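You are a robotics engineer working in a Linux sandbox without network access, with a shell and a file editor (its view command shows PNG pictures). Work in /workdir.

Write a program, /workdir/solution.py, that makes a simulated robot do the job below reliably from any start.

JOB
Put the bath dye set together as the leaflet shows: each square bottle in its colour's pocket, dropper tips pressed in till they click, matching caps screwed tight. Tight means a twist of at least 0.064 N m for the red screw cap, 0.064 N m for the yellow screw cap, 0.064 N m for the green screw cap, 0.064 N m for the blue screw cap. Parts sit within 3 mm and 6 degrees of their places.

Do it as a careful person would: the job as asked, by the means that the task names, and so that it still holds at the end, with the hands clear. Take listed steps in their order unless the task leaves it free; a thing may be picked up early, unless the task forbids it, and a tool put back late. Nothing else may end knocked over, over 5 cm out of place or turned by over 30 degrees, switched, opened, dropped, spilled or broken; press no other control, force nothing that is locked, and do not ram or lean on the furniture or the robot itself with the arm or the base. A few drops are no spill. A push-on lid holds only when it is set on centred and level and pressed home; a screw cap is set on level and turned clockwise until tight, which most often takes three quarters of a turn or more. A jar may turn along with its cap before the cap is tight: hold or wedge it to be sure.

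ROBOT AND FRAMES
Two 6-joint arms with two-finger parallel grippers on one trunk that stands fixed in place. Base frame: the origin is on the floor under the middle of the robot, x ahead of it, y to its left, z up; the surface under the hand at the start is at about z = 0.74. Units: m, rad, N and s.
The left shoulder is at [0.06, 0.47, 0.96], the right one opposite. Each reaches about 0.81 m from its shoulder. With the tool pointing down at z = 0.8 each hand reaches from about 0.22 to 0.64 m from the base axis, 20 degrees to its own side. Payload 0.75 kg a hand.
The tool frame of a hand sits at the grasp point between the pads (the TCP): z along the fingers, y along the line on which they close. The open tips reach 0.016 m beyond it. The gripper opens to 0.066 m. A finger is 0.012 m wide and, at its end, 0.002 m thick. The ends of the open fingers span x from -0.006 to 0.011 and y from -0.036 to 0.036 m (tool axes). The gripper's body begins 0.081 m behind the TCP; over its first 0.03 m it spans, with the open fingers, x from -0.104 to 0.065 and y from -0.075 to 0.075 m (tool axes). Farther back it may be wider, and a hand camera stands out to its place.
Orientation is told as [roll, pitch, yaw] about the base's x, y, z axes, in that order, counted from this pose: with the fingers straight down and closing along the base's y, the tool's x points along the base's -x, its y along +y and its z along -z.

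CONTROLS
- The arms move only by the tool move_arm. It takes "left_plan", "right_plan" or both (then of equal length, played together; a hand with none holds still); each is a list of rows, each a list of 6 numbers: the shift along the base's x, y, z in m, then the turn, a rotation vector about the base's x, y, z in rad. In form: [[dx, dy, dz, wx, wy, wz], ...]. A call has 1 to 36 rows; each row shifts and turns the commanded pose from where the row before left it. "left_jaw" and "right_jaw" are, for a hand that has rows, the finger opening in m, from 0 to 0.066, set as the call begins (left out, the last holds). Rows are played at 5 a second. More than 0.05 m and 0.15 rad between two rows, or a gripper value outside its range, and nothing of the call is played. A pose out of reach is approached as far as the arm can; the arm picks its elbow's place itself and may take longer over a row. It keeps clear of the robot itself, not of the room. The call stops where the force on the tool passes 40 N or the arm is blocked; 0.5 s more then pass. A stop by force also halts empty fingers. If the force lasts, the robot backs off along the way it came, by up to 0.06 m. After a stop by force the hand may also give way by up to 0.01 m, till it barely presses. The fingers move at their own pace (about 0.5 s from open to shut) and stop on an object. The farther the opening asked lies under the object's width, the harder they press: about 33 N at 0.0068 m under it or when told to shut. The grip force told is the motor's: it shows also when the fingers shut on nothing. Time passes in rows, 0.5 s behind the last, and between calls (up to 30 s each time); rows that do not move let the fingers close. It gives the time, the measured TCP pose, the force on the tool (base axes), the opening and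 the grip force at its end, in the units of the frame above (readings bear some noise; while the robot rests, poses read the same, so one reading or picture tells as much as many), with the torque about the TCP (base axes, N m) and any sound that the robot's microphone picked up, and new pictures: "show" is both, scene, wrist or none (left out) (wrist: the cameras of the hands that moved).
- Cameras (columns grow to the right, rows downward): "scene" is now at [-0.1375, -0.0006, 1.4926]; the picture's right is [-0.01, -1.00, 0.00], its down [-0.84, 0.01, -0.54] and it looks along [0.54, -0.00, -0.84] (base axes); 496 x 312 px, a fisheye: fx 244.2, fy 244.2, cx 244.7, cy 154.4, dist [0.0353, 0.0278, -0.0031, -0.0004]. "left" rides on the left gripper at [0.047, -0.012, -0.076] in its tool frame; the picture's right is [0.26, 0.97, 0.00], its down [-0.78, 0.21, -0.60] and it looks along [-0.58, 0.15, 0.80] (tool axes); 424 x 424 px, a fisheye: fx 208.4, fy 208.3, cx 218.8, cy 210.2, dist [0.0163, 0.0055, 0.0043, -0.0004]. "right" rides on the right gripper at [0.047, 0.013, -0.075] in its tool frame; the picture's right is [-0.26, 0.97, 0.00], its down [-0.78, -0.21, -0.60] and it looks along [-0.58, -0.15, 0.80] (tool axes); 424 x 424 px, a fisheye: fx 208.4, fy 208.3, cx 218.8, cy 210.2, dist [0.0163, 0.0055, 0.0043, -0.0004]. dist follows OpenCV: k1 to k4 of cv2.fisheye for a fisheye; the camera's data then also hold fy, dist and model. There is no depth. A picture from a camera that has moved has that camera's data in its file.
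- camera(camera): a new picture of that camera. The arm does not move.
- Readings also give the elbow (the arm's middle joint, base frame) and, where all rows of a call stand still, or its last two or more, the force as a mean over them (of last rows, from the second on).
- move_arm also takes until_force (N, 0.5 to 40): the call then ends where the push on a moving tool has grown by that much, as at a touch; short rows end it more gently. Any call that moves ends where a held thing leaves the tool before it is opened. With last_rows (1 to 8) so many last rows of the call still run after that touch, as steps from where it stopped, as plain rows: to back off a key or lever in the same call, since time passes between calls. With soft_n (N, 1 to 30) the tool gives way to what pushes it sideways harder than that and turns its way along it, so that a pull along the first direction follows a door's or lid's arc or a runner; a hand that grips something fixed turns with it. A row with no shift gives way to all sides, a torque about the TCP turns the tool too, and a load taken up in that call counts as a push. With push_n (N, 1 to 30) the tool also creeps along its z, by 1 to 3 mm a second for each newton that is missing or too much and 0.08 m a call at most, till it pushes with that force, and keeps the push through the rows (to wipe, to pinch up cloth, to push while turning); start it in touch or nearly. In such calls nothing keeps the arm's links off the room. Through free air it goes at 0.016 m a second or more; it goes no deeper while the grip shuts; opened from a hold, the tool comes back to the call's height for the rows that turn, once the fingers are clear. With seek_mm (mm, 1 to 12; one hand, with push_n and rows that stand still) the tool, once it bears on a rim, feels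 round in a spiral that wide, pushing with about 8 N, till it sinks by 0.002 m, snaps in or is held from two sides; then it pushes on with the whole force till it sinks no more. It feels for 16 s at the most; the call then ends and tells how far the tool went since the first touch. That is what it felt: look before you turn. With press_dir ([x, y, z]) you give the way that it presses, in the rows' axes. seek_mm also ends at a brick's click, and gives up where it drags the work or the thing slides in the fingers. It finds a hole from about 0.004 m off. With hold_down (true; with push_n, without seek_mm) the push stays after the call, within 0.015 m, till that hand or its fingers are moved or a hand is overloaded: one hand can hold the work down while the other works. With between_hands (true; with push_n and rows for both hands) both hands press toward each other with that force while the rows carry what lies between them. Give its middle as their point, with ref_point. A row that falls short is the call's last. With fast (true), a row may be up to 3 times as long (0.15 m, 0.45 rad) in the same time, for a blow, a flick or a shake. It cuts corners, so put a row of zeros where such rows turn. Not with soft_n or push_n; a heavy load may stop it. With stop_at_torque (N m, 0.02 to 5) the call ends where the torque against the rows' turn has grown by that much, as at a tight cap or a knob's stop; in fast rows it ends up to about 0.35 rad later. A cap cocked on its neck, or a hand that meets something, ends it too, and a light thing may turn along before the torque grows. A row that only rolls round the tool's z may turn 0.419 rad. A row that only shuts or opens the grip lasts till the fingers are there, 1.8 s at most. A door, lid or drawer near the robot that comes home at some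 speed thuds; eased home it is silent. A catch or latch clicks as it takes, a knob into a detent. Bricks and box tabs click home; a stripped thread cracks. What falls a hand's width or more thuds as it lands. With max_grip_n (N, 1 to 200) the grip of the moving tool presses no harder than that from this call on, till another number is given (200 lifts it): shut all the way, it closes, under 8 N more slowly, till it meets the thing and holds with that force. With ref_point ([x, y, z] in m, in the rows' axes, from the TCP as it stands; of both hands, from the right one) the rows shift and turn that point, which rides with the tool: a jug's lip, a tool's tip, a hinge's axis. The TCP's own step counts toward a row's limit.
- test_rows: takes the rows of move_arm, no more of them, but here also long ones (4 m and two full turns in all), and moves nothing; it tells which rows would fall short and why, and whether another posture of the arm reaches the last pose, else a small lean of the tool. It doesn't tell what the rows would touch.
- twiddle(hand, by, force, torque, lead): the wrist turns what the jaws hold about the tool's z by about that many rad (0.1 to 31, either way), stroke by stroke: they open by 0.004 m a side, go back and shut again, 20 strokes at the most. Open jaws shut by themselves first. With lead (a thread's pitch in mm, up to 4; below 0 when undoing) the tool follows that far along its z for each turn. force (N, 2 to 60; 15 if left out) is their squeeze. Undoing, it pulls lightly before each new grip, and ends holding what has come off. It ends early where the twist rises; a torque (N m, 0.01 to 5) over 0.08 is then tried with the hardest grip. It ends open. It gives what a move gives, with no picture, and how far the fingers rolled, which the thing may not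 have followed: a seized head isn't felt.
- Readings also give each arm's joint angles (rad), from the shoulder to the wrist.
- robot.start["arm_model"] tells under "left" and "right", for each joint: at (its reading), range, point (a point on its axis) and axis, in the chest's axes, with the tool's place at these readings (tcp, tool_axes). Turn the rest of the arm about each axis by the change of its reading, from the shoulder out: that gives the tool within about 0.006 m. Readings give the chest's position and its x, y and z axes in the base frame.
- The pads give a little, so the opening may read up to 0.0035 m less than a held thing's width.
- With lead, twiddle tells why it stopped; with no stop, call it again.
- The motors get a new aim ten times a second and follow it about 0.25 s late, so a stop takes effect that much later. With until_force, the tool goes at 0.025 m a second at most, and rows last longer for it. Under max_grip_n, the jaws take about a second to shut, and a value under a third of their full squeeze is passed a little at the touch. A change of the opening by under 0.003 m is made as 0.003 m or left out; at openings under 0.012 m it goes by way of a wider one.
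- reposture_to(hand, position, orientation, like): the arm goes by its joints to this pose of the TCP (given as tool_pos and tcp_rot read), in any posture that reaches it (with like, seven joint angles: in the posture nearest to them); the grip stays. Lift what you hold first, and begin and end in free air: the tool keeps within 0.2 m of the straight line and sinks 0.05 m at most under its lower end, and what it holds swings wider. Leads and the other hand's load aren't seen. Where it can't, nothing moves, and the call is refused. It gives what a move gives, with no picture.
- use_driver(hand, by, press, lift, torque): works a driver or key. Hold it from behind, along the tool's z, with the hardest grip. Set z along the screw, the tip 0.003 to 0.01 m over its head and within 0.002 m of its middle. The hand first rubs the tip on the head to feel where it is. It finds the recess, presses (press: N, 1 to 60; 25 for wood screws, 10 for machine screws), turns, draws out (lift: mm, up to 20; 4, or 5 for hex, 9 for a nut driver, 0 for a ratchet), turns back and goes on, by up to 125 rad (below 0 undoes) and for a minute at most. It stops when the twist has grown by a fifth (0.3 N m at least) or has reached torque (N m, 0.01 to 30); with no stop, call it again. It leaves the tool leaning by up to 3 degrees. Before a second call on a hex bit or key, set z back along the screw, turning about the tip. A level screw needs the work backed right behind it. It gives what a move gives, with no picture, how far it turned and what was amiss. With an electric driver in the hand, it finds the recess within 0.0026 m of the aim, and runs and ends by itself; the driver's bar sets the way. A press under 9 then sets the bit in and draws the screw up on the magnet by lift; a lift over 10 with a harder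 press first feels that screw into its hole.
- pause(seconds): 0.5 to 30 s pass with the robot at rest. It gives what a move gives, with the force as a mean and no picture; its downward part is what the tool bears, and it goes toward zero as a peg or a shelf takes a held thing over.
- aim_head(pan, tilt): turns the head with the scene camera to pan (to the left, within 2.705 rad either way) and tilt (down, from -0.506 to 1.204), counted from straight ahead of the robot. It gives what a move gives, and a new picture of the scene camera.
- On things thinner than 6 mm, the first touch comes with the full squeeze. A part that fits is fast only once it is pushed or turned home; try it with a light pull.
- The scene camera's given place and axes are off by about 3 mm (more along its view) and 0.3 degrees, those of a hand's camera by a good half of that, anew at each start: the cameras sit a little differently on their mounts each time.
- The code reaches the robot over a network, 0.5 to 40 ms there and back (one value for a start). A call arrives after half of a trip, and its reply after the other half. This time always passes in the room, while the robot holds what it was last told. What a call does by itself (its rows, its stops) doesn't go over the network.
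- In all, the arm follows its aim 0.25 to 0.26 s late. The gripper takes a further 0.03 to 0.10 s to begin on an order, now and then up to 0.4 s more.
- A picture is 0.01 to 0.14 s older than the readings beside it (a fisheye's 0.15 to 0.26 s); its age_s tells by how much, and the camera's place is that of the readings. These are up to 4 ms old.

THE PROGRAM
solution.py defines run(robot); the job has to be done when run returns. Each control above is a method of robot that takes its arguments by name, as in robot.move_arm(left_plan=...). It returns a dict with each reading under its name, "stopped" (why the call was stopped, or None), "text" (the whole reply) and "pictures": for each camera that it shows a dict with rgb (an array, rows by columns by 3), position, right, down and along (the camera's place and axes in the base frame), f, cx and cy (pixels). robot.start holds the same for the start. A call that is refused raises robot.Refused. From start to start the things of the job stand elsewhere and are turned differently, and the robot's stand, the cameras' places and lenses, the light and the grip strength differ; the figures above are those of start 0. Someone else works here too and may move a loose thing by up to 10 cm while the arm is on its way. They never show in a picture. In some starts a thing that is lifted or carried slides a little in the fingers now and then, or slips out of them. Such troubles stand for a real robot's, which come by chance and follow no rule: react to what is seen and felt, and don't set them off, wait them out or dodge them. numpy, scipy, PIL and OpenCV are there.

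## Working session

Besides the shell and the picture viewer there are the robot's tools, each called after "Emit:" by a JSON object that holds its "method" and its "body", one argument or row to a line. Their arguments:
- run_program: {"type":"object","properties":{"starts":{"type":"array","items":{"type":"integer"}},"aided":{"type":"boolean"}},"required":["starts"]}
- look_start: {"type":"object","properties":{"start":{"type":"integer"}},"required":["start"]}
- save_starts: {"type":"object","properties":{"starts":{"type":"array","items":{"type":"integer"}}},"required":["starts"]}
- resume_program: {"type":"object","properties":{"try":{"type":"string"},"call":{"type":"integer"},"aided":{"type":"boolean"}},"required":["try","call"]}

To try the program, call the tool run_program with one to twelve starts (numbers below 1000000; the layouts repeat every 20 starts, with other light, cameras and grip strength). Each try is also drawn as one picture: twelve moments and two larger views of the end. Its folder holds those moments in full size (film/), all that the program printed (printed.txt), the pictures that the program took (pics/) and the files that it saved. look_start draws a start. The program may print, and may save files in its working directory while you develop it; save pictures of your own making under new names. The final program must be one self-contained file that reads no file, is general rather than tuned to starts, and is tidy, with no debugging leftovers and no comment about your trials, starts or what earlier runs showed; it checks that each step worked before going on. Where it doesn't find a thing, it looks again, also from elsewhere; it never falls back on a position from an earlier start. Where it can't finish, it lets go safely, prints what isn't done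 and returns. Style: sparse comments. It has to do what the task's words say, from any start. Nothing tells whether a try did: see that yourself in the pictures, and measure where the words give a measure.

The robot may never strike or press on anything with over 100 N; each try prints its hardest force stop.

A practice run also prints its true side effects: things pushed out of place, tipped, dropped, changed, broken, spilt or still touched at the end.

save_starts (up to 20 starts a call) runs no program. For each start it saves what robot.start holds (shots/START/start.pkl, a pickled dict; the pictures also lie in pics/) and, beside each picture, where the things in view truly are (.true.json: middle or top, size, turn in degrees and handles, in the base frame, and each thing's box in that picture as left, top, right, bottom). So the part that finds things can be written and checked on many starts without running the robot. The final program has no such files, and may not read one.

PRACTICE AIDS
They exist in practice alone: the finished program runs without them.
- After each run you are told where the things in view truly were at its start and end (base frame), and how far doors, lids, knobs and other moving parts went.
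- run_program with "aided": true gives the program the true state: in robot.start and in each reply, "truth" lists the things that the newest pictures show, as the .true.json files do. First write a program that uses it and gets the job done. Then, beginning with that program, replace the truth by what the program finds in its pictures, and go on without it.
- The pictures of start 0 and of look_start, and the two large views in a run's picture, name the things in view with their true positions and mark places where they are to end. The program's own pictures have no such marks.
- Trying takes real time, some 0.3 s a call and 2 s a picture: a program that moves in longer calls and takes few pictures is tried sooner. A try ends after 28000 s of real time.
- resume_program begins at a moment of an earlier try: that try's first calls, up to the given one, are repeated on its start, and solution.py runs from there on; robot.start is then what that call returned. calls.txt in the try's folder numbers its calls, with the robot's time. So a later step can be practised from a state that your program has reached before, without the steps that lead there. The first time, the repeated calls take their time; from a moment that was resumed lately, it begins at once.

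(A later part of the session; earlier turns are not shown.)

View /workdir/view/f.png

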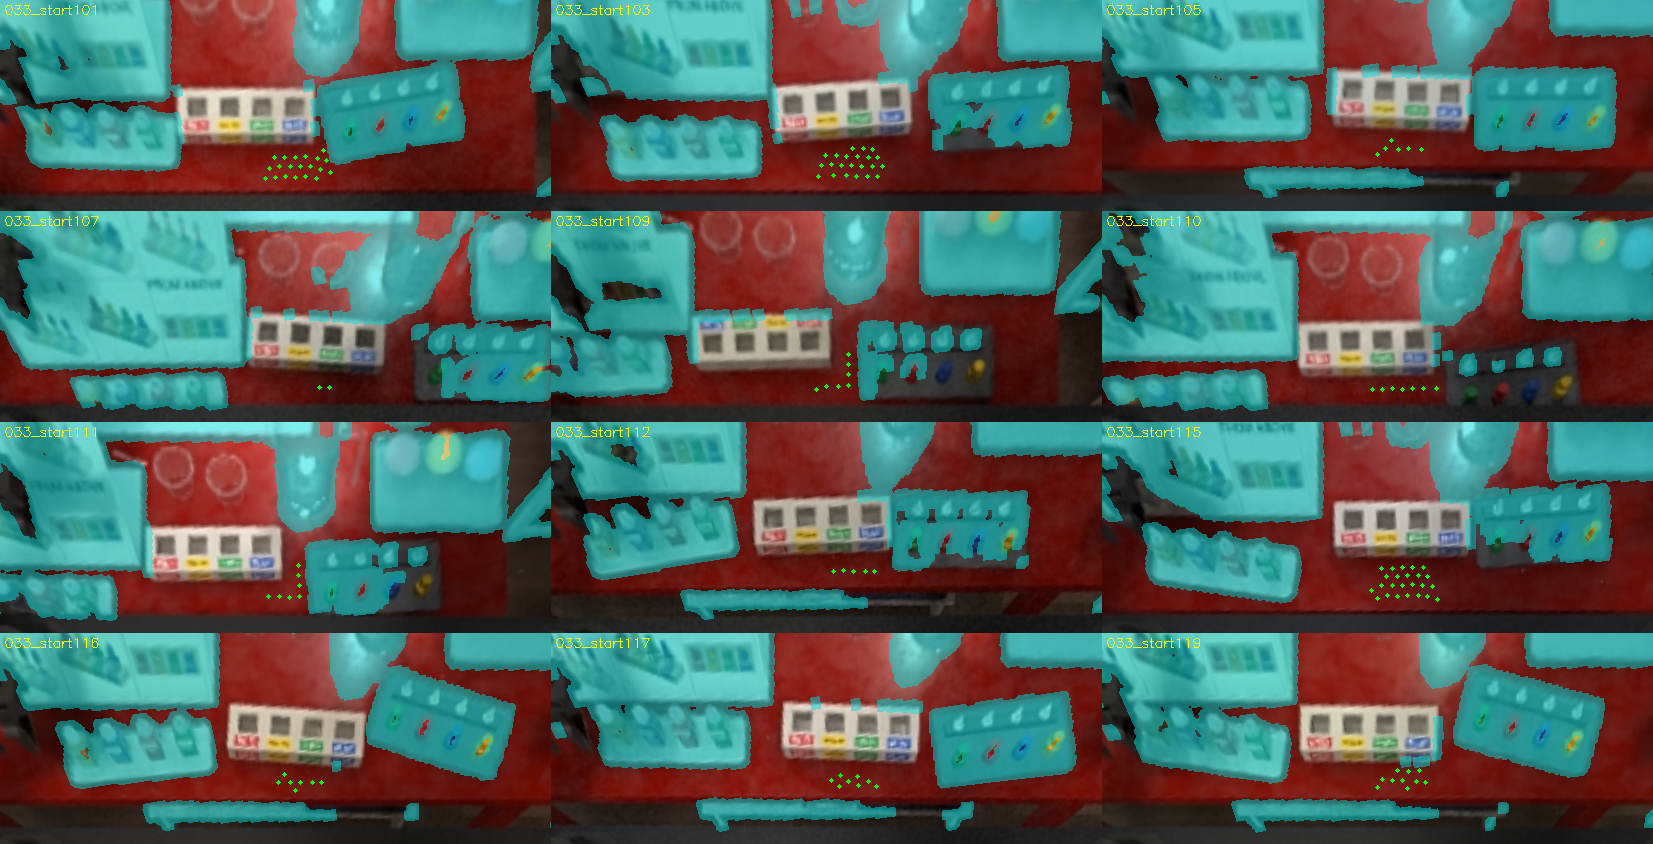

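```bash
cd /workdir; wc -l src/*.py; cat src/a_geom.py src/b_edges.py
```

```text
  166 src/a_geom.py
  136 src/b_edges.py
   37 src/c_fingers.py
   49 src/c_round.py
   78 src/c_stand.py
  191 src/c_types.py
  327 src/d_arm.py
   53 src/e_room.py
  172 src/f_workplace.py
  550 src/g_job.py
 1759 total
"""Assembles the bath dye set: bottles into their pockets, dropper tips pressed in, caps screwed on."""
import itertools
from functools import cached_property

import cv2
import numpy as np
from scipy.spatial.transform import Rotation

UP = np.array([0.0, 0.0, 1.0])
DOWNWARD = np.diag([-1.0, 1.0, -1.0])
TABLE = 0.74
HUES = {"red": (355, 24, 0.33), "yellow": (45, 22, 0.3), "green": (135, 45, 0.2), "blue": (228, 38, 0.17)}  # hue, width, saturation


def turn(w):
    return cv2.Rodrigues(np.asarray(w, float))[0]


def turn_of(R):
    return Rotation.from_matrix(R).as_rotvec()


def yawed(angle):
    return turn([0.0, 0.0, angle])


def yaw_of(R):
    return float(np.arctan2(-R[0, 1], R[1, 1]))


def tilt_of(R):
    return float(np.arccos(np.clip(R[2, 2], -1, 1)))


def wrap(angle, period=2 * np.pi):
    return (angle + period / 2) % period - period / 2


def norm(v):
    return float(np.linalg.norm(v))


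def ramp(value, zero, one):
    return np.clip((value - zero) / (one - zero), 0, 1)


def unit(v):
    return v / (np.linalg.norm(v, axis=-1, keepdims=True) + 1e-12)


class Pose:
    def __init__(self, p, R=None):
        self.p = np.array(p, float)
        self.R = np.eye(3) if R is None else np.array(R, float)

    def __call__(self, points):
        return np.asarray(points, float) @ self.R.T + self.p

    def __matmul__(self, other):
        return Pose(self(other.p), self.R @ other.R)

    def inv(self):
        return Pose(-self.R.T @ self.p, self.R.T)

    def moved(self, shift, spin=(0, 0, 0)):
        return Pose(self.p + shift, turn(spin) @ self.R)

    def to(self, other):
        return np.r_[other.p - self.p, turn_of(other.R @ self.R.T)]

    def raised(self, height):
        return Pose(self.p + height * UP, self.R)


def squared_up(M):
    u, _, v = np.linalg.svd(np.asarray(M, float))
    return u @ v


class View:
    """A fisheye picture and the pose of its camera."""

    def __init__(self, picture):
        self.rgb = np.asarray(picture["rgb"], np.float32)
        self.f = np.array([picture["f"], picture.get("fy", picture["f"])])
        self.centre = np.array([picture["cx"], picture["cy"]])
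        self.k = np.asarray(picture.get("dist", np.zeros(4)), float)
        axes = np.array([picture["right"], picture["down"], picture["along"]]).T
        self.cam = Pose(picture["position"], squared_up(axes))
        self.free = np.ones(self.rgb.shape[:2], np.float32)
        self.tool = None

    def bend(self, t):
        s = t * t
        return t * (1 + s * (self.k[0] + s * (self.k[1] + s * (self.k[2] + s * self.k[3]))))

    def project(self, points):
        c = (np.asarray(points) - self.cam.p) @ self.cam.R
        r = np.hypot(c[..., 0], c[..., 1]) + 1e-12
        angle = np.minimum(np.arctan2(r, c[..., 2]), 1.6)
        return c[..., :2] * (self.bend(angle) / r)[..., None] * self.f + self.centre

    def rays(self, pixels):
        m = (np.asarray(pixels, float) - self.centre) / self.f
        d = np.hypot(m[..., 0], m[..., 1]) + 1e-12
        grid = np.linspace(0, 1.6, 400)
        t = np.interp(d, self.bend(grid), grid)
        return np.concatenate([m * (np.sin(t) / d)[..., None], np.cos(t)[..., None]], -1) @ self.cam.R.T

    def on_level(self, pixels, z):
        r = self.rays(pixels)
        return self.cam.p + r * ((z - self.cam.p[2]) / r[..., 2])[..., None]

    def read(self, pixels, image=None):
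        q = np.asarray(pixels, np.float32)
        image = self.rgb if image is None else image
        grid = q.reshape(1, -1, 2) if q.ndim != 3 else q
        out = cv2.remap(image, grid[..., 0], grid[..., 1], cv2.INTER_LINEAR)
        return out.reshape(q.shape[:-1] + image.shape[2:])

    def sample(self, points, image=None):
        return self.read(self.project(points), image)

    def hide(self, points):
        """Marks the pixels within the points' outline as showing nothing of use."""
        cv2.fillConvexPoly(self.free, cv2.convexHull(np.round(self.project(points)).astype(np.int32)), 0)

    @cached_property
    def smooth(self):
        return cv2.GaussianBlur(self.rgb, (0, 0), 0.8)

    @cached_property
    def grain(self):
        """The direction across the edges as a doubled angle, of length 1 where they are strong."""
        gx, gy = [cv2.Sobel(self.smooth, cv2.CV_32F, *order) / 8 for order in ((1, 0), (0, 1))]
        xx, xy, yy = (gx * gx).mean(2), (gx * gy).mean(2), (gy * gy).mean(2)
        return np.stack([xx - yy, 2 * xy], -1) / (xx + yy + 2.5 ** 2)[..., None]

    @cached_property
    def likeness(self):
        """How much each pixel looks like each of the colours, like white, and dimmer than something near it."""
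        hue, _, top = np.moveaxis(cv2.cvtColor(self.smooth, cv2.COLOR_RGB2HSV), -1, 0)
        saturation = (top - self.smooth.min(-1)) / (top + 10)
        out = {colour: ramp(saturation, 0.55 * full, full) * ramp(np.abs(wrap(hue - middle, 360)), width + 6, width - 4)
               for colour, (middle, width, full) in HUES.items()}
        low = self.smooth.min(-1)
        dim = ramp(low / (cv2.dilate(low, np.ones((21, 21), np.uint8)) + 1), 0.85, 0.7)
        return {**out, "white": ramp(saturation, 0.45, 0.28) * ramp(top, 55, 105), "dim": dim}

    @cached_property
    def clutter(self):
        """The pixels on and near trays and other pale things."""
        return cv2.dilate((self.likeness["white"] * self.free > 0.3).astype(np.float32), np.ones((5, 5), np.uint8))


def level_grid(centre, half, step, yaw=0.0):
    """World points of a horizontal raster; columns run along the yawed x, rows along the yawed y."""
    x, y = np.meshgrid(*[np.arange(-round(h / step), round(h / step) + 1) * step for h in half])
    return Pose(centre, yawed(yaw))(np.stack([x, y, 0 * x], -1))



def box(x, y, z, spacing=0.012):
    """Points that fill a box, given its extent along each axis."""
    axes = [np.linspace(low, high, int((high - low) / spacing) + 2) for low, high in (x, y, z)]
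    return np.stack(np.meshgrid(*axes), -1).reshape(-1, 3)

BLOWN_OUT = 243


class Edges:
    """Samples on a thing's edges: point, tangent, outward normal, and the colour step expected outward."""

    def __init__(self, point, tangent, normal, step, group=0):
        self.point, self.tangent, self.normal = point, tangent, normal
        self.step = np.broadcast_to(np.asarray(step, float), point.shape).copy()
        self.group = np.broadcast_to(group, len(point)).copy()

    def fields(self):
        return self.point, self.tangent, self.normal, self.step, self.group

    def __add__(self, other):
        return Edges(*[np.concatenate(pair) for pair in zip(self.fields(), other.fields())])

    def __getitem__(self, keep):
        return Edges(*[f[keep] for f in self.fields()])

    def __len__(self):
        return len(self.point)


def joined(parts):
    return sum(parts[1:], parts[0])


def line(a, b, normal, step, group=0, spacing=0.003):
    a, b = np.array(a, float), np.array(b, float)
    t = np.linspace(0, 1, max(2, int(norm(b - a) / spacing) + 1))[:, None]
    ones = np.ones_like(t)
    return Edges(a + t * (b - a), ones * unit(b - a), ones * np.array(normal, float), step, group)


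def rectangle(centre, size, step, group=0, spacing=0.003, trim=0.003):
    sides = []
    for axis in (0, 1):
        along = np.eye(3)[1 - axis] * (size[1 - axis] / 2 - trim)
        for normal in (np.eye(3)[axis], -np.eye(3)[axis]):
            middle = np.array(centre) + normal * size[axis] / 2
            sides.append(line(middle - along, middle + along, normal, step, group, spacing))
    return joined(sides)


def circle(radius, z, step, group=0, count=48):
    a = np.arange(count) * 2 * np.pi / count
    normal = np.stack([np.cos(a), np.sin(a), 0 * a], 1)
    return Edges(normal * radius + z * UP, np.cross(UP, normal), normal, step, group)


def find_edges(view, edges, pose, reach, bias):
    """Looks across each projected sample for the expected step; gives its pixel, direction and strength."""
    at = view.project(pose(edges.point))
    along = unit(view.project(pose(edges.point + 1e-4 * edges.tangent)) - at)
    across = along[:, ::-1] * [-1, 1]
    outward = view.project(pose(edges.point + 1e-4 * edges.normal)) - at
    across *= np.sign((outward * across).sum(1))[:, None]
    at = at + across * bias[edges.group, None]
    s = np.arange(-reach - 1, reach + 1.01, 0.5)
    track = at[:, None] + across[:, None] * s[:, None]
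    profile = sum(view.read(track + k * along[:, None]) for k in (-1, 0, 1)) / 3
    change = (profile[:, 3:] - profile[:, :-3]) / 1.5
    slope = (change * edges.step[:, None]).sum(2)
    unsigned = ~edges.step.any(1)
    slope[unsigned] = np.linalg.norm(change[unsigned], axis=2) / np.sqrt(3)
    s = (s[3:] + s[:-3]) / 2
    k = np.argmax((slope * np.exp(-0.5 * (s / (reach + 0.5)) ** 2))[:, 1:-1], 1) + 1
    i = np.arange(len(at))
    a, b, c = slope[i, k - 1], slope[i, k], slope[i, k + 1]
    offset = s[k] + 0.25 * np.clip((a - c) / np.minimum(a - 2 * b + c, -1e-6), -2, 2)
    found = at + across * offset[:, None]
    seen = (np.minimum(view.read(at, view.free), view.read(found, view.free)) > 0.9) & (profile.min((1, 2)) < BLOWN_OUT)
    return found, across, np.where((b >= a) & (b >= c), b, 0) * seen, seen


def agreement(view, edges, pose, shifts):
    """How well the picture's edges run along the thing's, for each shift of its pose: 1 at best."""
    if len(shifts) > 1000:
        return np.concatenate([agreement(view, edges, pose, shifts[i:i + 1000]) for i in range(0, len(shifts), 1000)])
    points = pose(edges.point)
    x, y = unit(view.project(pose(edges.point + 1e-4 * edges.tangent)) - view.project(points)).T
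    pixels = view.project(points + shifts[:, None])
    free = view.read(pixels, view.free)
    agree = (view.read(pixels, view.grain) * np.stack([y * y - x * x, -2 * x * y], 1)).sum(2)
    return (agree * free).sum(1) / np.maximum(free.sum(1), 0.6 * len(edges))


def information(sigma):
    return np.diag(1 / np.asarray(sigma, float) ** 2)


def loosened(info, sigma):
    return np.linalg.inv(np.linalg.inv(info + 1e-3 * np.eye(6)) + np.diag(np.asarray(sigma, float) ** 2))


class Fit:
    """A pose found in a picture; info is what that picture tells of it, known includes the prior."""

    def __init__(self, pose, info, known, hits, seen):
        self.pose, self.info, self.known, self.hits, self.seen = pose, info, known, hits, seen
        self.share = hits / max(seen, 1)


def fit_edges(view, model, prior, known, reaches, floor=5.0, start=None, blur=0.45, glare=0.25):
    """Refines a pose so that the edges of model(eye), eye being the camera in the thing's frame, meet the picture's.

    known is the prior's information on shifts along, then turns about, the thing's own axes.
    Each group of edges may lie a little outward or inward, as blur and glare make it.
    """
    pose, bias = start or prior, np.zeros(4)
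    weight = np.diag(np.r_[np.zeros(6), np.full(4, 1 / glare ** 2)])
    weight[:6, :6] = known
    for reach in reaches:
        edges = model(pose.inv()(view.cam.p))
        found, across, strength, seen = find_edges(view, edges, pose, reach, bias)
        use = strength > floor
        if use.sum() < 6:
            return Fit(prior, np.zeros((6, 6)), known, 0, int(seen.sum()))
        point, found, across = edges.point[use], found[use], across[use]
        groups = np.eye(4)[edges.group[use]]
        scale = max(blur, reach / 4)
        for _ in range(3):
            def miss(x):
                return ((view.project((pose @ Pose(x[:3], turn(x[3:])))(point)) - found) * across).sum(1)
            r = miss(np.zeros(6))
            J = np.column_stack([(miss(1e-5 * e) - r) / 1e-5 for e in np.eye(6)] + [groups])
            r = r + groups @ bias
            w = 1 / (1 + (r / scale) ** 2) ** 2 / (2 * scale) ** 2
            away = prior.inv() @ pose
            H = J.T @ (J * w[:, None]) + weight
            x = -np.linalg.solve(H, J.T @ (w * r) + weight @ np.r_[away.p, turn_of(away.R), bias])
            pose, bias = pose @ Pose(x[:3], turn(x[3:6])), bias + x[6:]
    total = np.linalg.inv(np.linalg.inv(H)[:6, :6])
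    return Fit(pose, total - known, total, int((np.abs(r) < 1.8 * blur).sum()), int(seen.sum()))
```

```bash
cd /workdir; cat src/c_fingers.py src/c_round.py src/c_stand.py
```

```text
FINGER_END, PAD = 0.016, 0.01
FINGER_SECTIONS = np.array([  # z, x from, x to, y from, y to, in mm from the middle of the pad's plane
    [17, -2.5, 9.5, -0.7, 3.2], [-35, -21, 19.5, 3.5, 25], [-43, -23, 26, 4, 29], [-56, -29, 29, 2, 29], [-74, -29, 24, 2, 26]])


def finger_edges(gap):
    """The outlines of both fingers, in the tool's frame."""
    parts = []
    for side in (-1, 1):
        for a, b, normal in (((-2.6, 0.33, 12.7), (-22.6, 5.8, -43.4), (0, -1, 0)),
                             ((0.4, 0.0, 16.0), (6.2, 0.0, 16.0), (0, -1, 0)),
                             ((9.0, 3.76, 12.5), (17.1, 20.7, -27.5), (1, 0.3, 0))):
            a, b = (np.array([a, b]) / 1000 + [0, gap / 2, 0]) * [1, side, 1]
            parts.append(line(a, b, np.array(normal) * [1, side, 1], (0.7, 0.15, 0.15), spacing=0.002))
    return joined(parts)


def finger_sections(gap, side):
    """Points round one finger at many heights, in the tool's frame."""
    levels = np.linspace(FINGER_SECTIONS[0, 0], FINGER_SECTIONS[-1, 0], 19)
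    x0, x1, y0, y1 = [np.interp(-levels, -FINGER_SECTIONS[:, 0], c) for c in FINGER_SECTIONS[:, 1:].T]
    return np.stack([np.stack([x0 + t * (x1 - x0), side * (y + 500 * gap), levels], -1)
                     for t in (0, 0.33, 0.67, 1) for y in (y0, y1)], 1) / 1000


def past_fingers(view):
    """A mask of the pixels that show the room rather than the gripper or the lens's dark rim."""
    rows, cols = np.indices(view.rgb.shape[:2])
    free = (np.hypot(cols - view.centre[0], rows - view.centre[1]) < 1.1 * view.f[0]) & (rows < 0.86 * len(rows))
    free = free.astype(np.uint8)
    for side in (-1, 1):
        pixels = np.round(view.project(view.tool(finger_sections(view.gap, side)))).astype(np.int32)
        for pair in zip(pixels, pixels[1:]):
            cv2.fillConvexPoly(free, cv2.convexHull(np.concatenate(pair)), 0)
    return cv2.erode(free, np.ones((3, 3), np.uint8)).astype(np.float32)


class Turned:
    """A solid of revolution, given by its profile: (radius, height) in mm, from the bottom up."""

    def __init__(self, profile):
        self.profile = np.array(profile, float) / 1000
        r, z = self.profile.T
        self.normals = unit(np.stack([np.diff(z), -np.diff(r)], 1))

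    def radius(self, z):
        r, heights = self.profile.T
        return np.interp(z, heights + 1e-7 * np.arange(len(r)), r, left=-1, right=-1)

    def hides(self, points, eye):
        track = points[:, None] + unit(eye - points)[:, None] * np.arange(0.0008, 0.06, 0.0008)[:, None]
        return (np.hypot(track[..., 0], track[..., 1]) < self.radius(track[..., 2]) - 0.00005).any(1)

    def outline(self, eye, step=(0, 0, 0), spacing=0.001, group=0):
        """Its silhouette, including the places where it stands out against itself."""
        away, bearing = np.hypot(*eye[:2]), np.arctan2(eye[1], eye[0])
        parts = []
        for i, (r, z) in enumerate(self.profile[1:-1]):
            below, above = self.normals[i], self.normals[i + 1]
            if below[0] * above[1] - below[1] * above[0] > 0:
                ring = circle(r, z, step, group, max(8, int(2 * np.pi * r / spacing)))
                sight = eye - ring.point
                facing = np.stack([(sight * ring.normal).sum(1), sight[:, 2]], 1) @ np.array([below, above]).T > 0
                ring.normal = ring.normal * (below + above)[0] + UP * (below + above)[1]
                parts.append(ring[facing[:, 0] != facing[:, 1]])
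        for a, b, (nr, nz) in zip(self.profile, self.profile[1:], self.normals):
            cosine = (nr * a[0] + nz * (a[1] - eye[2])) / (nr * away + 1e-12)
            if abs(cosine) < 0.98 and norm(b - a) > 2 * spacing:
                for angle in bearing + np.array([1, -1]) * np.arccos(cosine):
                    out = np.array([np.cos(angle), np.sin(angle), 0])
                    ends = [out * r + z * UP for r, z in (a + (b - a) * t for t in (0.08, 0.92))]
                    parts.append(line(*ends, out * nr + nz * UP, step, group, spacing))
        edges = joined(parts)
        return edges[~self.hides(edges.point, eye)]

    def ring(self, eye, radius, z, step=(0, 0, 0), group=1, spacing=0.001):
        edges = circle(radius / 1000, z / 1000, step, group, max(8, int(2 * np.pi * radius / 1000 / spacing)))
        return edges[~self.hides(edges.point, eye)]

    def inside(self, heights):
        return np.vstack([circle(0.6 * self.radius(z / 1000), z / 1000, 0, count=6).point for z in heights])

    def hull(self):
        return np.vstack([circle(r + 0.001, z, 0, count=12).point for r, z in self.profile])

COLOURS = ("red", "yellow", "green", "blue")
STAND_TOP = TABLE + 0.034
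POCKET_PITCH = 0.062
POCKET_Y = 0.0075
LABEL_Y = -0.0277
LABEL_RGB = ((235, 70, 80), (240, 230, 90), (70, 195, 105), (60, 105, 215))
LABEL_STEP = ((0, 0.5, 0.5), (0, 0, 1), (1, 0, 0), (1, 0, 0))
GREY = np.full(3, 1 / 3)


def pocket_centre(k):
    return np.array([(k - 1.5) * POCKET_PITCH, POCKET_Y, 0.0])


def stand_edges(eye):
    """The stand's pockets, labels and outline. Where a side shows, the outline runs along its foot, where the red begins."""
    outline = rectangle((0, 0, -0.0005), (0.2594, 0.0837), (0, -0.5, -0.5), 0)
    beyond = ((eye - outline.point) * outline.normal).sum(1)
    outline.point[beyond > 0, 2] = TABLE + 0.0005 - STAND_TOP
    outline.step[beyond > -0.003], outline.group[beyond > -0.003] = (0.9, -0.5, -0.5), 3
    parts = [outline]
    for k in range(4):
        parts.append(rectangle(pocket_centre(k) - 0.001 * UP, (0.0354, 0.0354), GREY, 1))
        parts.append(rectangle(((k - 1.5) * POCKET_PITCH, LABEL_Y, 0.0003), (0.0457, 0.0198), LABEL_STEP[k], 2))
    return joined(parts)


def stand_template(step, parts, eye):
    """The stand's top, with the parts in it drawn as they lean over it when seen from eye."""
    fine, corner = step / 3, np.array([round(0.13 / step * 3), round(0.042 / step * 3)])
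    g = level_grid((0, 0, 0), (0.13, 0.042), fine)
    image = np.full(g.shape, 235, np.float32)
    for k in range(4):
        dx = np.abs(g[..., 0] - (k - 1.5) * POCKET_PITCH)
        image[(dx < 0.0177) & (np.abs(g[..., 1] - POCKET_Y) < 0.0177)] = 125
        image[(dx < 0.023) & (np.abs(g[..., 1] - LABEL_Y) < 0.01)] = LABEL_RGB[k]
    for part in parts:
        points = part.in_stand()
        points = (points - points[:, 2:] * eye / eye[2])[:, :2]
        paint = np.array(LABEL_RGB[part.pocket]) * part.dyed + part.pale
        cv2.fillConvexPoly(image, cv2.convexHull(np.round(points / fine + corner).astype(np.int32)), paint.tolist())
    size = (2 * round(0.13 / step) + 1, 2 * round(0.042 / step) + 1)
    return cv2.GaussianBlur(cv2.resize(image, size, interpolation=cv2.INTER_AREA), (0, 0), 0.8)


def tints(rgb):
    """Brightness and two colour differences, little affected by the light's strength."""
    r, g, b = np.moveaxis(np.log(rgb + 25), -1, 0)
    return np.stack([0.7 * np.log(rgb.min(-1) + 25), r - g, 0.5 * (r + g) - b], -1).astype(np.float32)


def match_stand(view, centre, half, yaws, parts=(), step=0.003):
    """The best match of the stand's top within a square about centre: (score, pose)."""
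    best, centre = (-1.0, None), np.r_[centre[:2], STAND_TOP]
    for yaw in yaws:
        template = tints(stand_template(step, parts, (view.cam.p - centre) @ yawed(yaw)))
        grid = level_grid(centre, (half + 0.13, half + 0.042), step, yaw)
        image = tints(cv2.GaussianBlur(view.sample(grid), (0, 0), 0.6))
        free = view.sample(grid, view.free) > 0.5
        if free.sum() < template.size / 6:
            continue
        image[~free] = image[free].mean(0)
        _, score, _, (col, row) = cv2.minMaxLoc(cv2.matchTemplate(image, template, cv2.TM_CCOEFF_NORMED))
        if score > best[0]:
            best = (score, Pose(grid[row + template.shape[0] // 2, col + template.shape[1] // 2], yawed(yaw)))
    return best


def find_stand(view, parts):
    """The pose of the stand, with these parts in it, in a picture of the whole table; None where it isn't seen."""
    score, pose = match_stand(view, (0.38, 0.05), 0.3, np.radians(np.arange(-180, 180, 6)), parts)
    if score < 0.45:
        return None
    for part in parts:
        view.hide(pose(part.in_stand()))
    fit = fit_edges(view, stand_edges, pose, information([0.01, 0.01, 0.001, 0.01, 0.01, 0.1]), (2, 1.5, 1))
    return Pose((*fit.pose.p[:2], STAND_TOP), yawed(yaw_of(fit.pose.R))) if fit.share > 0.5 else None
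```

```bash
cd /workdir; cat src/c_types.py
```

```text
HEADINGS = np.radians(np.arange(-180, 180, 7.5))


class Part:
    """A loose part, upright along its frame's z.

    grips: where its frame lies along the tool's x and z, and its width there. clear, entry and seat: how high its
    frame is over the stand's top when it passes over what is there, when it begins to go in, and when it is home.
    rests: the tilts at which it lies when it has fallen over. side_grip: the point to take it by then, and its width there.
    """
    yaws = (0.0,)

    def __init__(self, colour):
        self.colour, self.pocket = colour, COLOURS.index(colour)
        self.name = f"{colour} {self.sort}"
        self.pose, self.last_seen, self.blanks = None, None, []

    def edges(self, eye):
        return self.solid.outline(eye)

    def side_edges(self, eye):
        return self.edges(eye)

    def side_patches(self, eye):
        return self.patches(eye)

    @cached_property
    def hull(self):
        return self.solid.hull()

    @property
    def tilt(self):
        return min((0.0, *self.rests), key=lambda tilt: abs(tilt - tilt_of(self.pose.R)))

    def resting(self, spot, yaw=0.0, tilt=0.0):
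        """Its pose when it rests with its middle over the spot, its top tilted toward yaw."""
        R = yawed(yaw) @ turn([0, tilt, 0])
        middle, lowest = R[:, 2] * (self.bottom + self.top) / 2, (self.hull @ R[2]).min() + 0.001 * np.sin(tilt)
        return Pose(spot - np.r_[middle[:2], lowest], R)

    @property
    def spot(self):
        return self.pose.p - self.resting(np.zeros(3), yaw_of(self.pose.R), self.tilt).p

    @property
    def side_berth(self):
        return self.side_grip[1] + 0.014

    @property
    def berth(self):
        """How wide the fingers open to pass by it as it rests."""
        return self.side_berth if self.tilt else self.opening

    def side_holds(self, slants):
        """How it lies in the tool's frame when taken from its side, for fingers at these angles to its axis."""
        pads = [Pose(self.side_grip[0], turn([0, -slant, 0]) @ yawed(side) @ DOWNWARD) for slant in slants for side in (0, np.pi)]
        return [(pad @ Pose((-0.0034, 0, -PAD))).inv() for pad in pads]

    def lose(self):
        self.blanks.append(self.pose)
        self.pose, self.last_seen = None, self.pose.p

    def in_stand(self):
        """Points round what shows of the part when it is home, in the stand's frame."""
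        return np.maximum(pocket_centre(self.pocket) + self.seat * UP + self.hull, (-1, -1, 0))


class Bottle(Part):
    sort, sure = "bottle", 0.52
    dyed, pale = 0.5, 40
    solid = Turned([(0, 61), (12.75, 61), (12.75, 63), (9.75, 63), (9.75, 76), (0, 76)])
    yaws = np.radians(np.arange(0, 90, 10))
    bottom, waist, top, radius = 0.0, 0.064, 0.076, 0.02
    grips, opening = [(0.0034, 0.0585, 0.034)], 0.052
    clear, entry, seat = 0.008, 0.0, -0.024
    rests, side_grip = (1.57,), ((-0.008, 0, 0.046), 0.034)

    def edges(self, eye):
        dye = np.array(LABEL_RGB[self.pocket], float)
        square = rectangle((0, 0, 0.0535), (0.0308, 0.0308), -unit(dye - dye.mean()), 2, 0.001)
        outline, mouth = self.solid.outline(eye), [self.solid.ring(eye, radius, 76) for radius in (6.5, 9.75)]
        return outline[outline.point[:, 2] < 0.0759] + joined(mouth) + square[~self.solid.hides(square.point, eye)]

    def patches(self, eye):
        dye = circle(0.0142, 0.0535, 0, count=16).point
        return {"white": circle(0.0081, 0.076, 0, count=8).point, self.colour: dye[~self.solid.hides(dye, eye)]}

    def side_edges(self, eye):
        outline = self.solid.outline(eye)
        face = [((-0.0154, y, 0.004), (-0.0154, y, 0.051), (0, y, 0)) for y in (-0.0154, 0.0154)]
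        face += [((-0.0154, -0.013, z), (-0.0154, 0.013, z), (0, 0, z - 0.03)) for z in (0.0016, 0.0535)]
        return outline[outline.point[:, 2] > 0.066] + joined([line(a, b, unit(np.array(normal)), 0, 2, 0.002) for a, b, normal in face])

    def side_patches(self, eye):
        return {"white": self.solid.inside((70, 74)), self.colour: box((-0.0154, -0.0154), (-0.01, 0.01), (0.007, 0.026), 0.015)}

    @cached_property
    def hull(self):
        return np.vstack([self.solid.hull(), box((-0.018, 0.018), (-0.018, 0.018), (0, 0.061), 0.04)])


class Tip(Part):
    sort, sure = "dropper tip", 0.58
    dyed, pale = 0.0, 200
    solid = Turned([(0, -8.5), (5, -8.5), (6.1, -6), (6.1, 0), (9.6, 0), (9.6, 1.5), (6.2, 1.5), (6.2, 11.5), (1.8, 22.6), (0, 22.6)])
    bottom, waist, top, radius = -0.0085, 0.014, 0.0226, 0.01
    grips, opening = [(0.0034, 0.0213, 0.0122)], 0.032
    clear, entry, seat = 0.063, 0.063, 0.0548
    rests, side_grip = (1.08, 1.89), ((-0.002, 0, 0.0118), 0.0122)

    def __init__(self, colour):
        super().__init__(colour)
        self.name = f"dropper tip of the {colour} bottle"

    def edges(self, eye):
        outline = self.solid.outline(eye)
        return outline[outline.point[:, 2] < 0.0225] + self.solid.ring(eye, 1.8, 22.6)

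    def patches(self, eye):
        return {"white": self.solid.inside((0.6, 6, 14)), "dim": self.solid.ring(eye, 13, 0, spacing=0.005).point}

    def side_patches(self, eye):
        return {"white": np.outer((-0.005, 0.002, 0.009, 0.016), UP), "dim": box((0, 0), (-0.013, 0.013), (-0.007, 0.02), 0.03)}


class Cap(Part):
    sort, sure = "cap", 0.45
    dyed, pale = 0.7, 0
    solid = Turned([(0, 0), (13.9, 0), (13.9, 18.5), (10.4, 22), (10.0, 39.5), (8.7, 41), (0, 41)])
    bottom, waist, top, radius = 0.0, 0.022, 0.041, 0.014
    grips, opening = [(0.001, 0.027, 0.0278), (0.001, 0.044, 0.0235)], 0.044
    clear, entry, seat, tight = 0.077, 0.057, 0.0445, 0.0385
    rests, side_grip = (1.66,), ((0, 0, 0.015), 0.0278)
    regrip, width, turned = Pose((0.001, 0, 0.025), DOWNWARD), 0.0278, 0.0

    def patches(self, eye):
        return {self.colour: self.solid.inside((5, 15, 28, 38))}


def rate(view, thing, pose, shifts):
    """How well the picture shows the thing at pose, for each of the shifts: 0 to 1."""
    eye, score = pose.inv()(view.cam.p), np.ones(len(shifts))
    patches, edges = (thing.side_patches, thing.side_edges) if tilt_of(pose.R) > 1 else (thing.patches, thing.edges)
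    for colour, points in patches(eye).items():
        likely = score > 0
        pixels = view.project(pose(points) + shifts[likely, None])
        free = view.read(pixels, view.free)
        score[likely] *= ramp((view.read(pixels, view.likeness[colour]) * free).sum(1) / (free.sum(1) + 1), 0.1, 0.6)
        score[score <= 0.2] = 0
        if not score.any():
            return score
    score[score > 0] *= agreement(view, edges(eye)[::2], pose, shifts[score > 0])
    return score


def scan(view, part, centre, half, tilt=0.0):
    """The places on the level about centre where the part seems to rest at that tilt: (score, pose), best first."""
    found, tile = [], min(half, 0.02)
    for middle in level_grid(centre, (half - tile, half - tile), 2 * tile).reshape(-1, 3):
        sight = middle + (part.top - part.bottom) * np.cos(tilt) * UP - view.cam.p
        if sight @ view.cam.R[:, 2] < 0.4 * norm(sight) or -sight[2] < 0.5 * norm(sight):
            continue
        shifts = level_grid((0, 0, 0), (tile, tile), (2.0 if tilt else 1.3) * norm(sight) / view.f[0]).reshape(-1, 3)
        for yaw in HEADINGS if tilt else part.yaws:
            pose = part.resting(middle, yaw, tilt)
            score = rate(view, part, pose, shifts)
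            if score.max() > 0.3:
                found.append((float(score.max()), pose.moved(shifts[np.argmax(score)])))
    kept = []
    for score, pose in sorted(found, key=lambda item: -item[0]):
        if all(norm(pose.p - other.p) > 0.025 for _, other in kept):
            kept.append((score, pose))
    return kept


def fit_part(view, part, start, prior=None, known=None):
    """Refines the pose of a part that rests on a level surface, from start; prior and known are what earlier pictures told."""
    if prior is None:
        prior, axes = start, np.kron(np.eye(2), start.R)
        known = axes.T @ information([0.004, 0.004, 0.003, 0.01, 0.01, 0.1]) @ axes
    edges = part.side_edges if tilt_of(start.R) > 1 else part.edges
    return fit_edges(view, edges, prior, known, (4, 3, 3, 2, 2), floor=3, start=start)


def scan_fallen(view, part, centre, half):
    """The good fits of the part on its side about centre, best first."""
    fits = [fit_part(view, part, pose) for tilt in part.rests for score, pose in scan(view, part, centre, half, tilt)[:6] if score > 0.4]
    rated = [(fit.share + rate(view, part, fit.pose, np.zeros((1, 3)))[0], fit) for fit in fits if fit.share > 0.5]
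    return [fit for score, fit in sorted(rated, key=lambda item: -item[0]) if score > 1.25]
```

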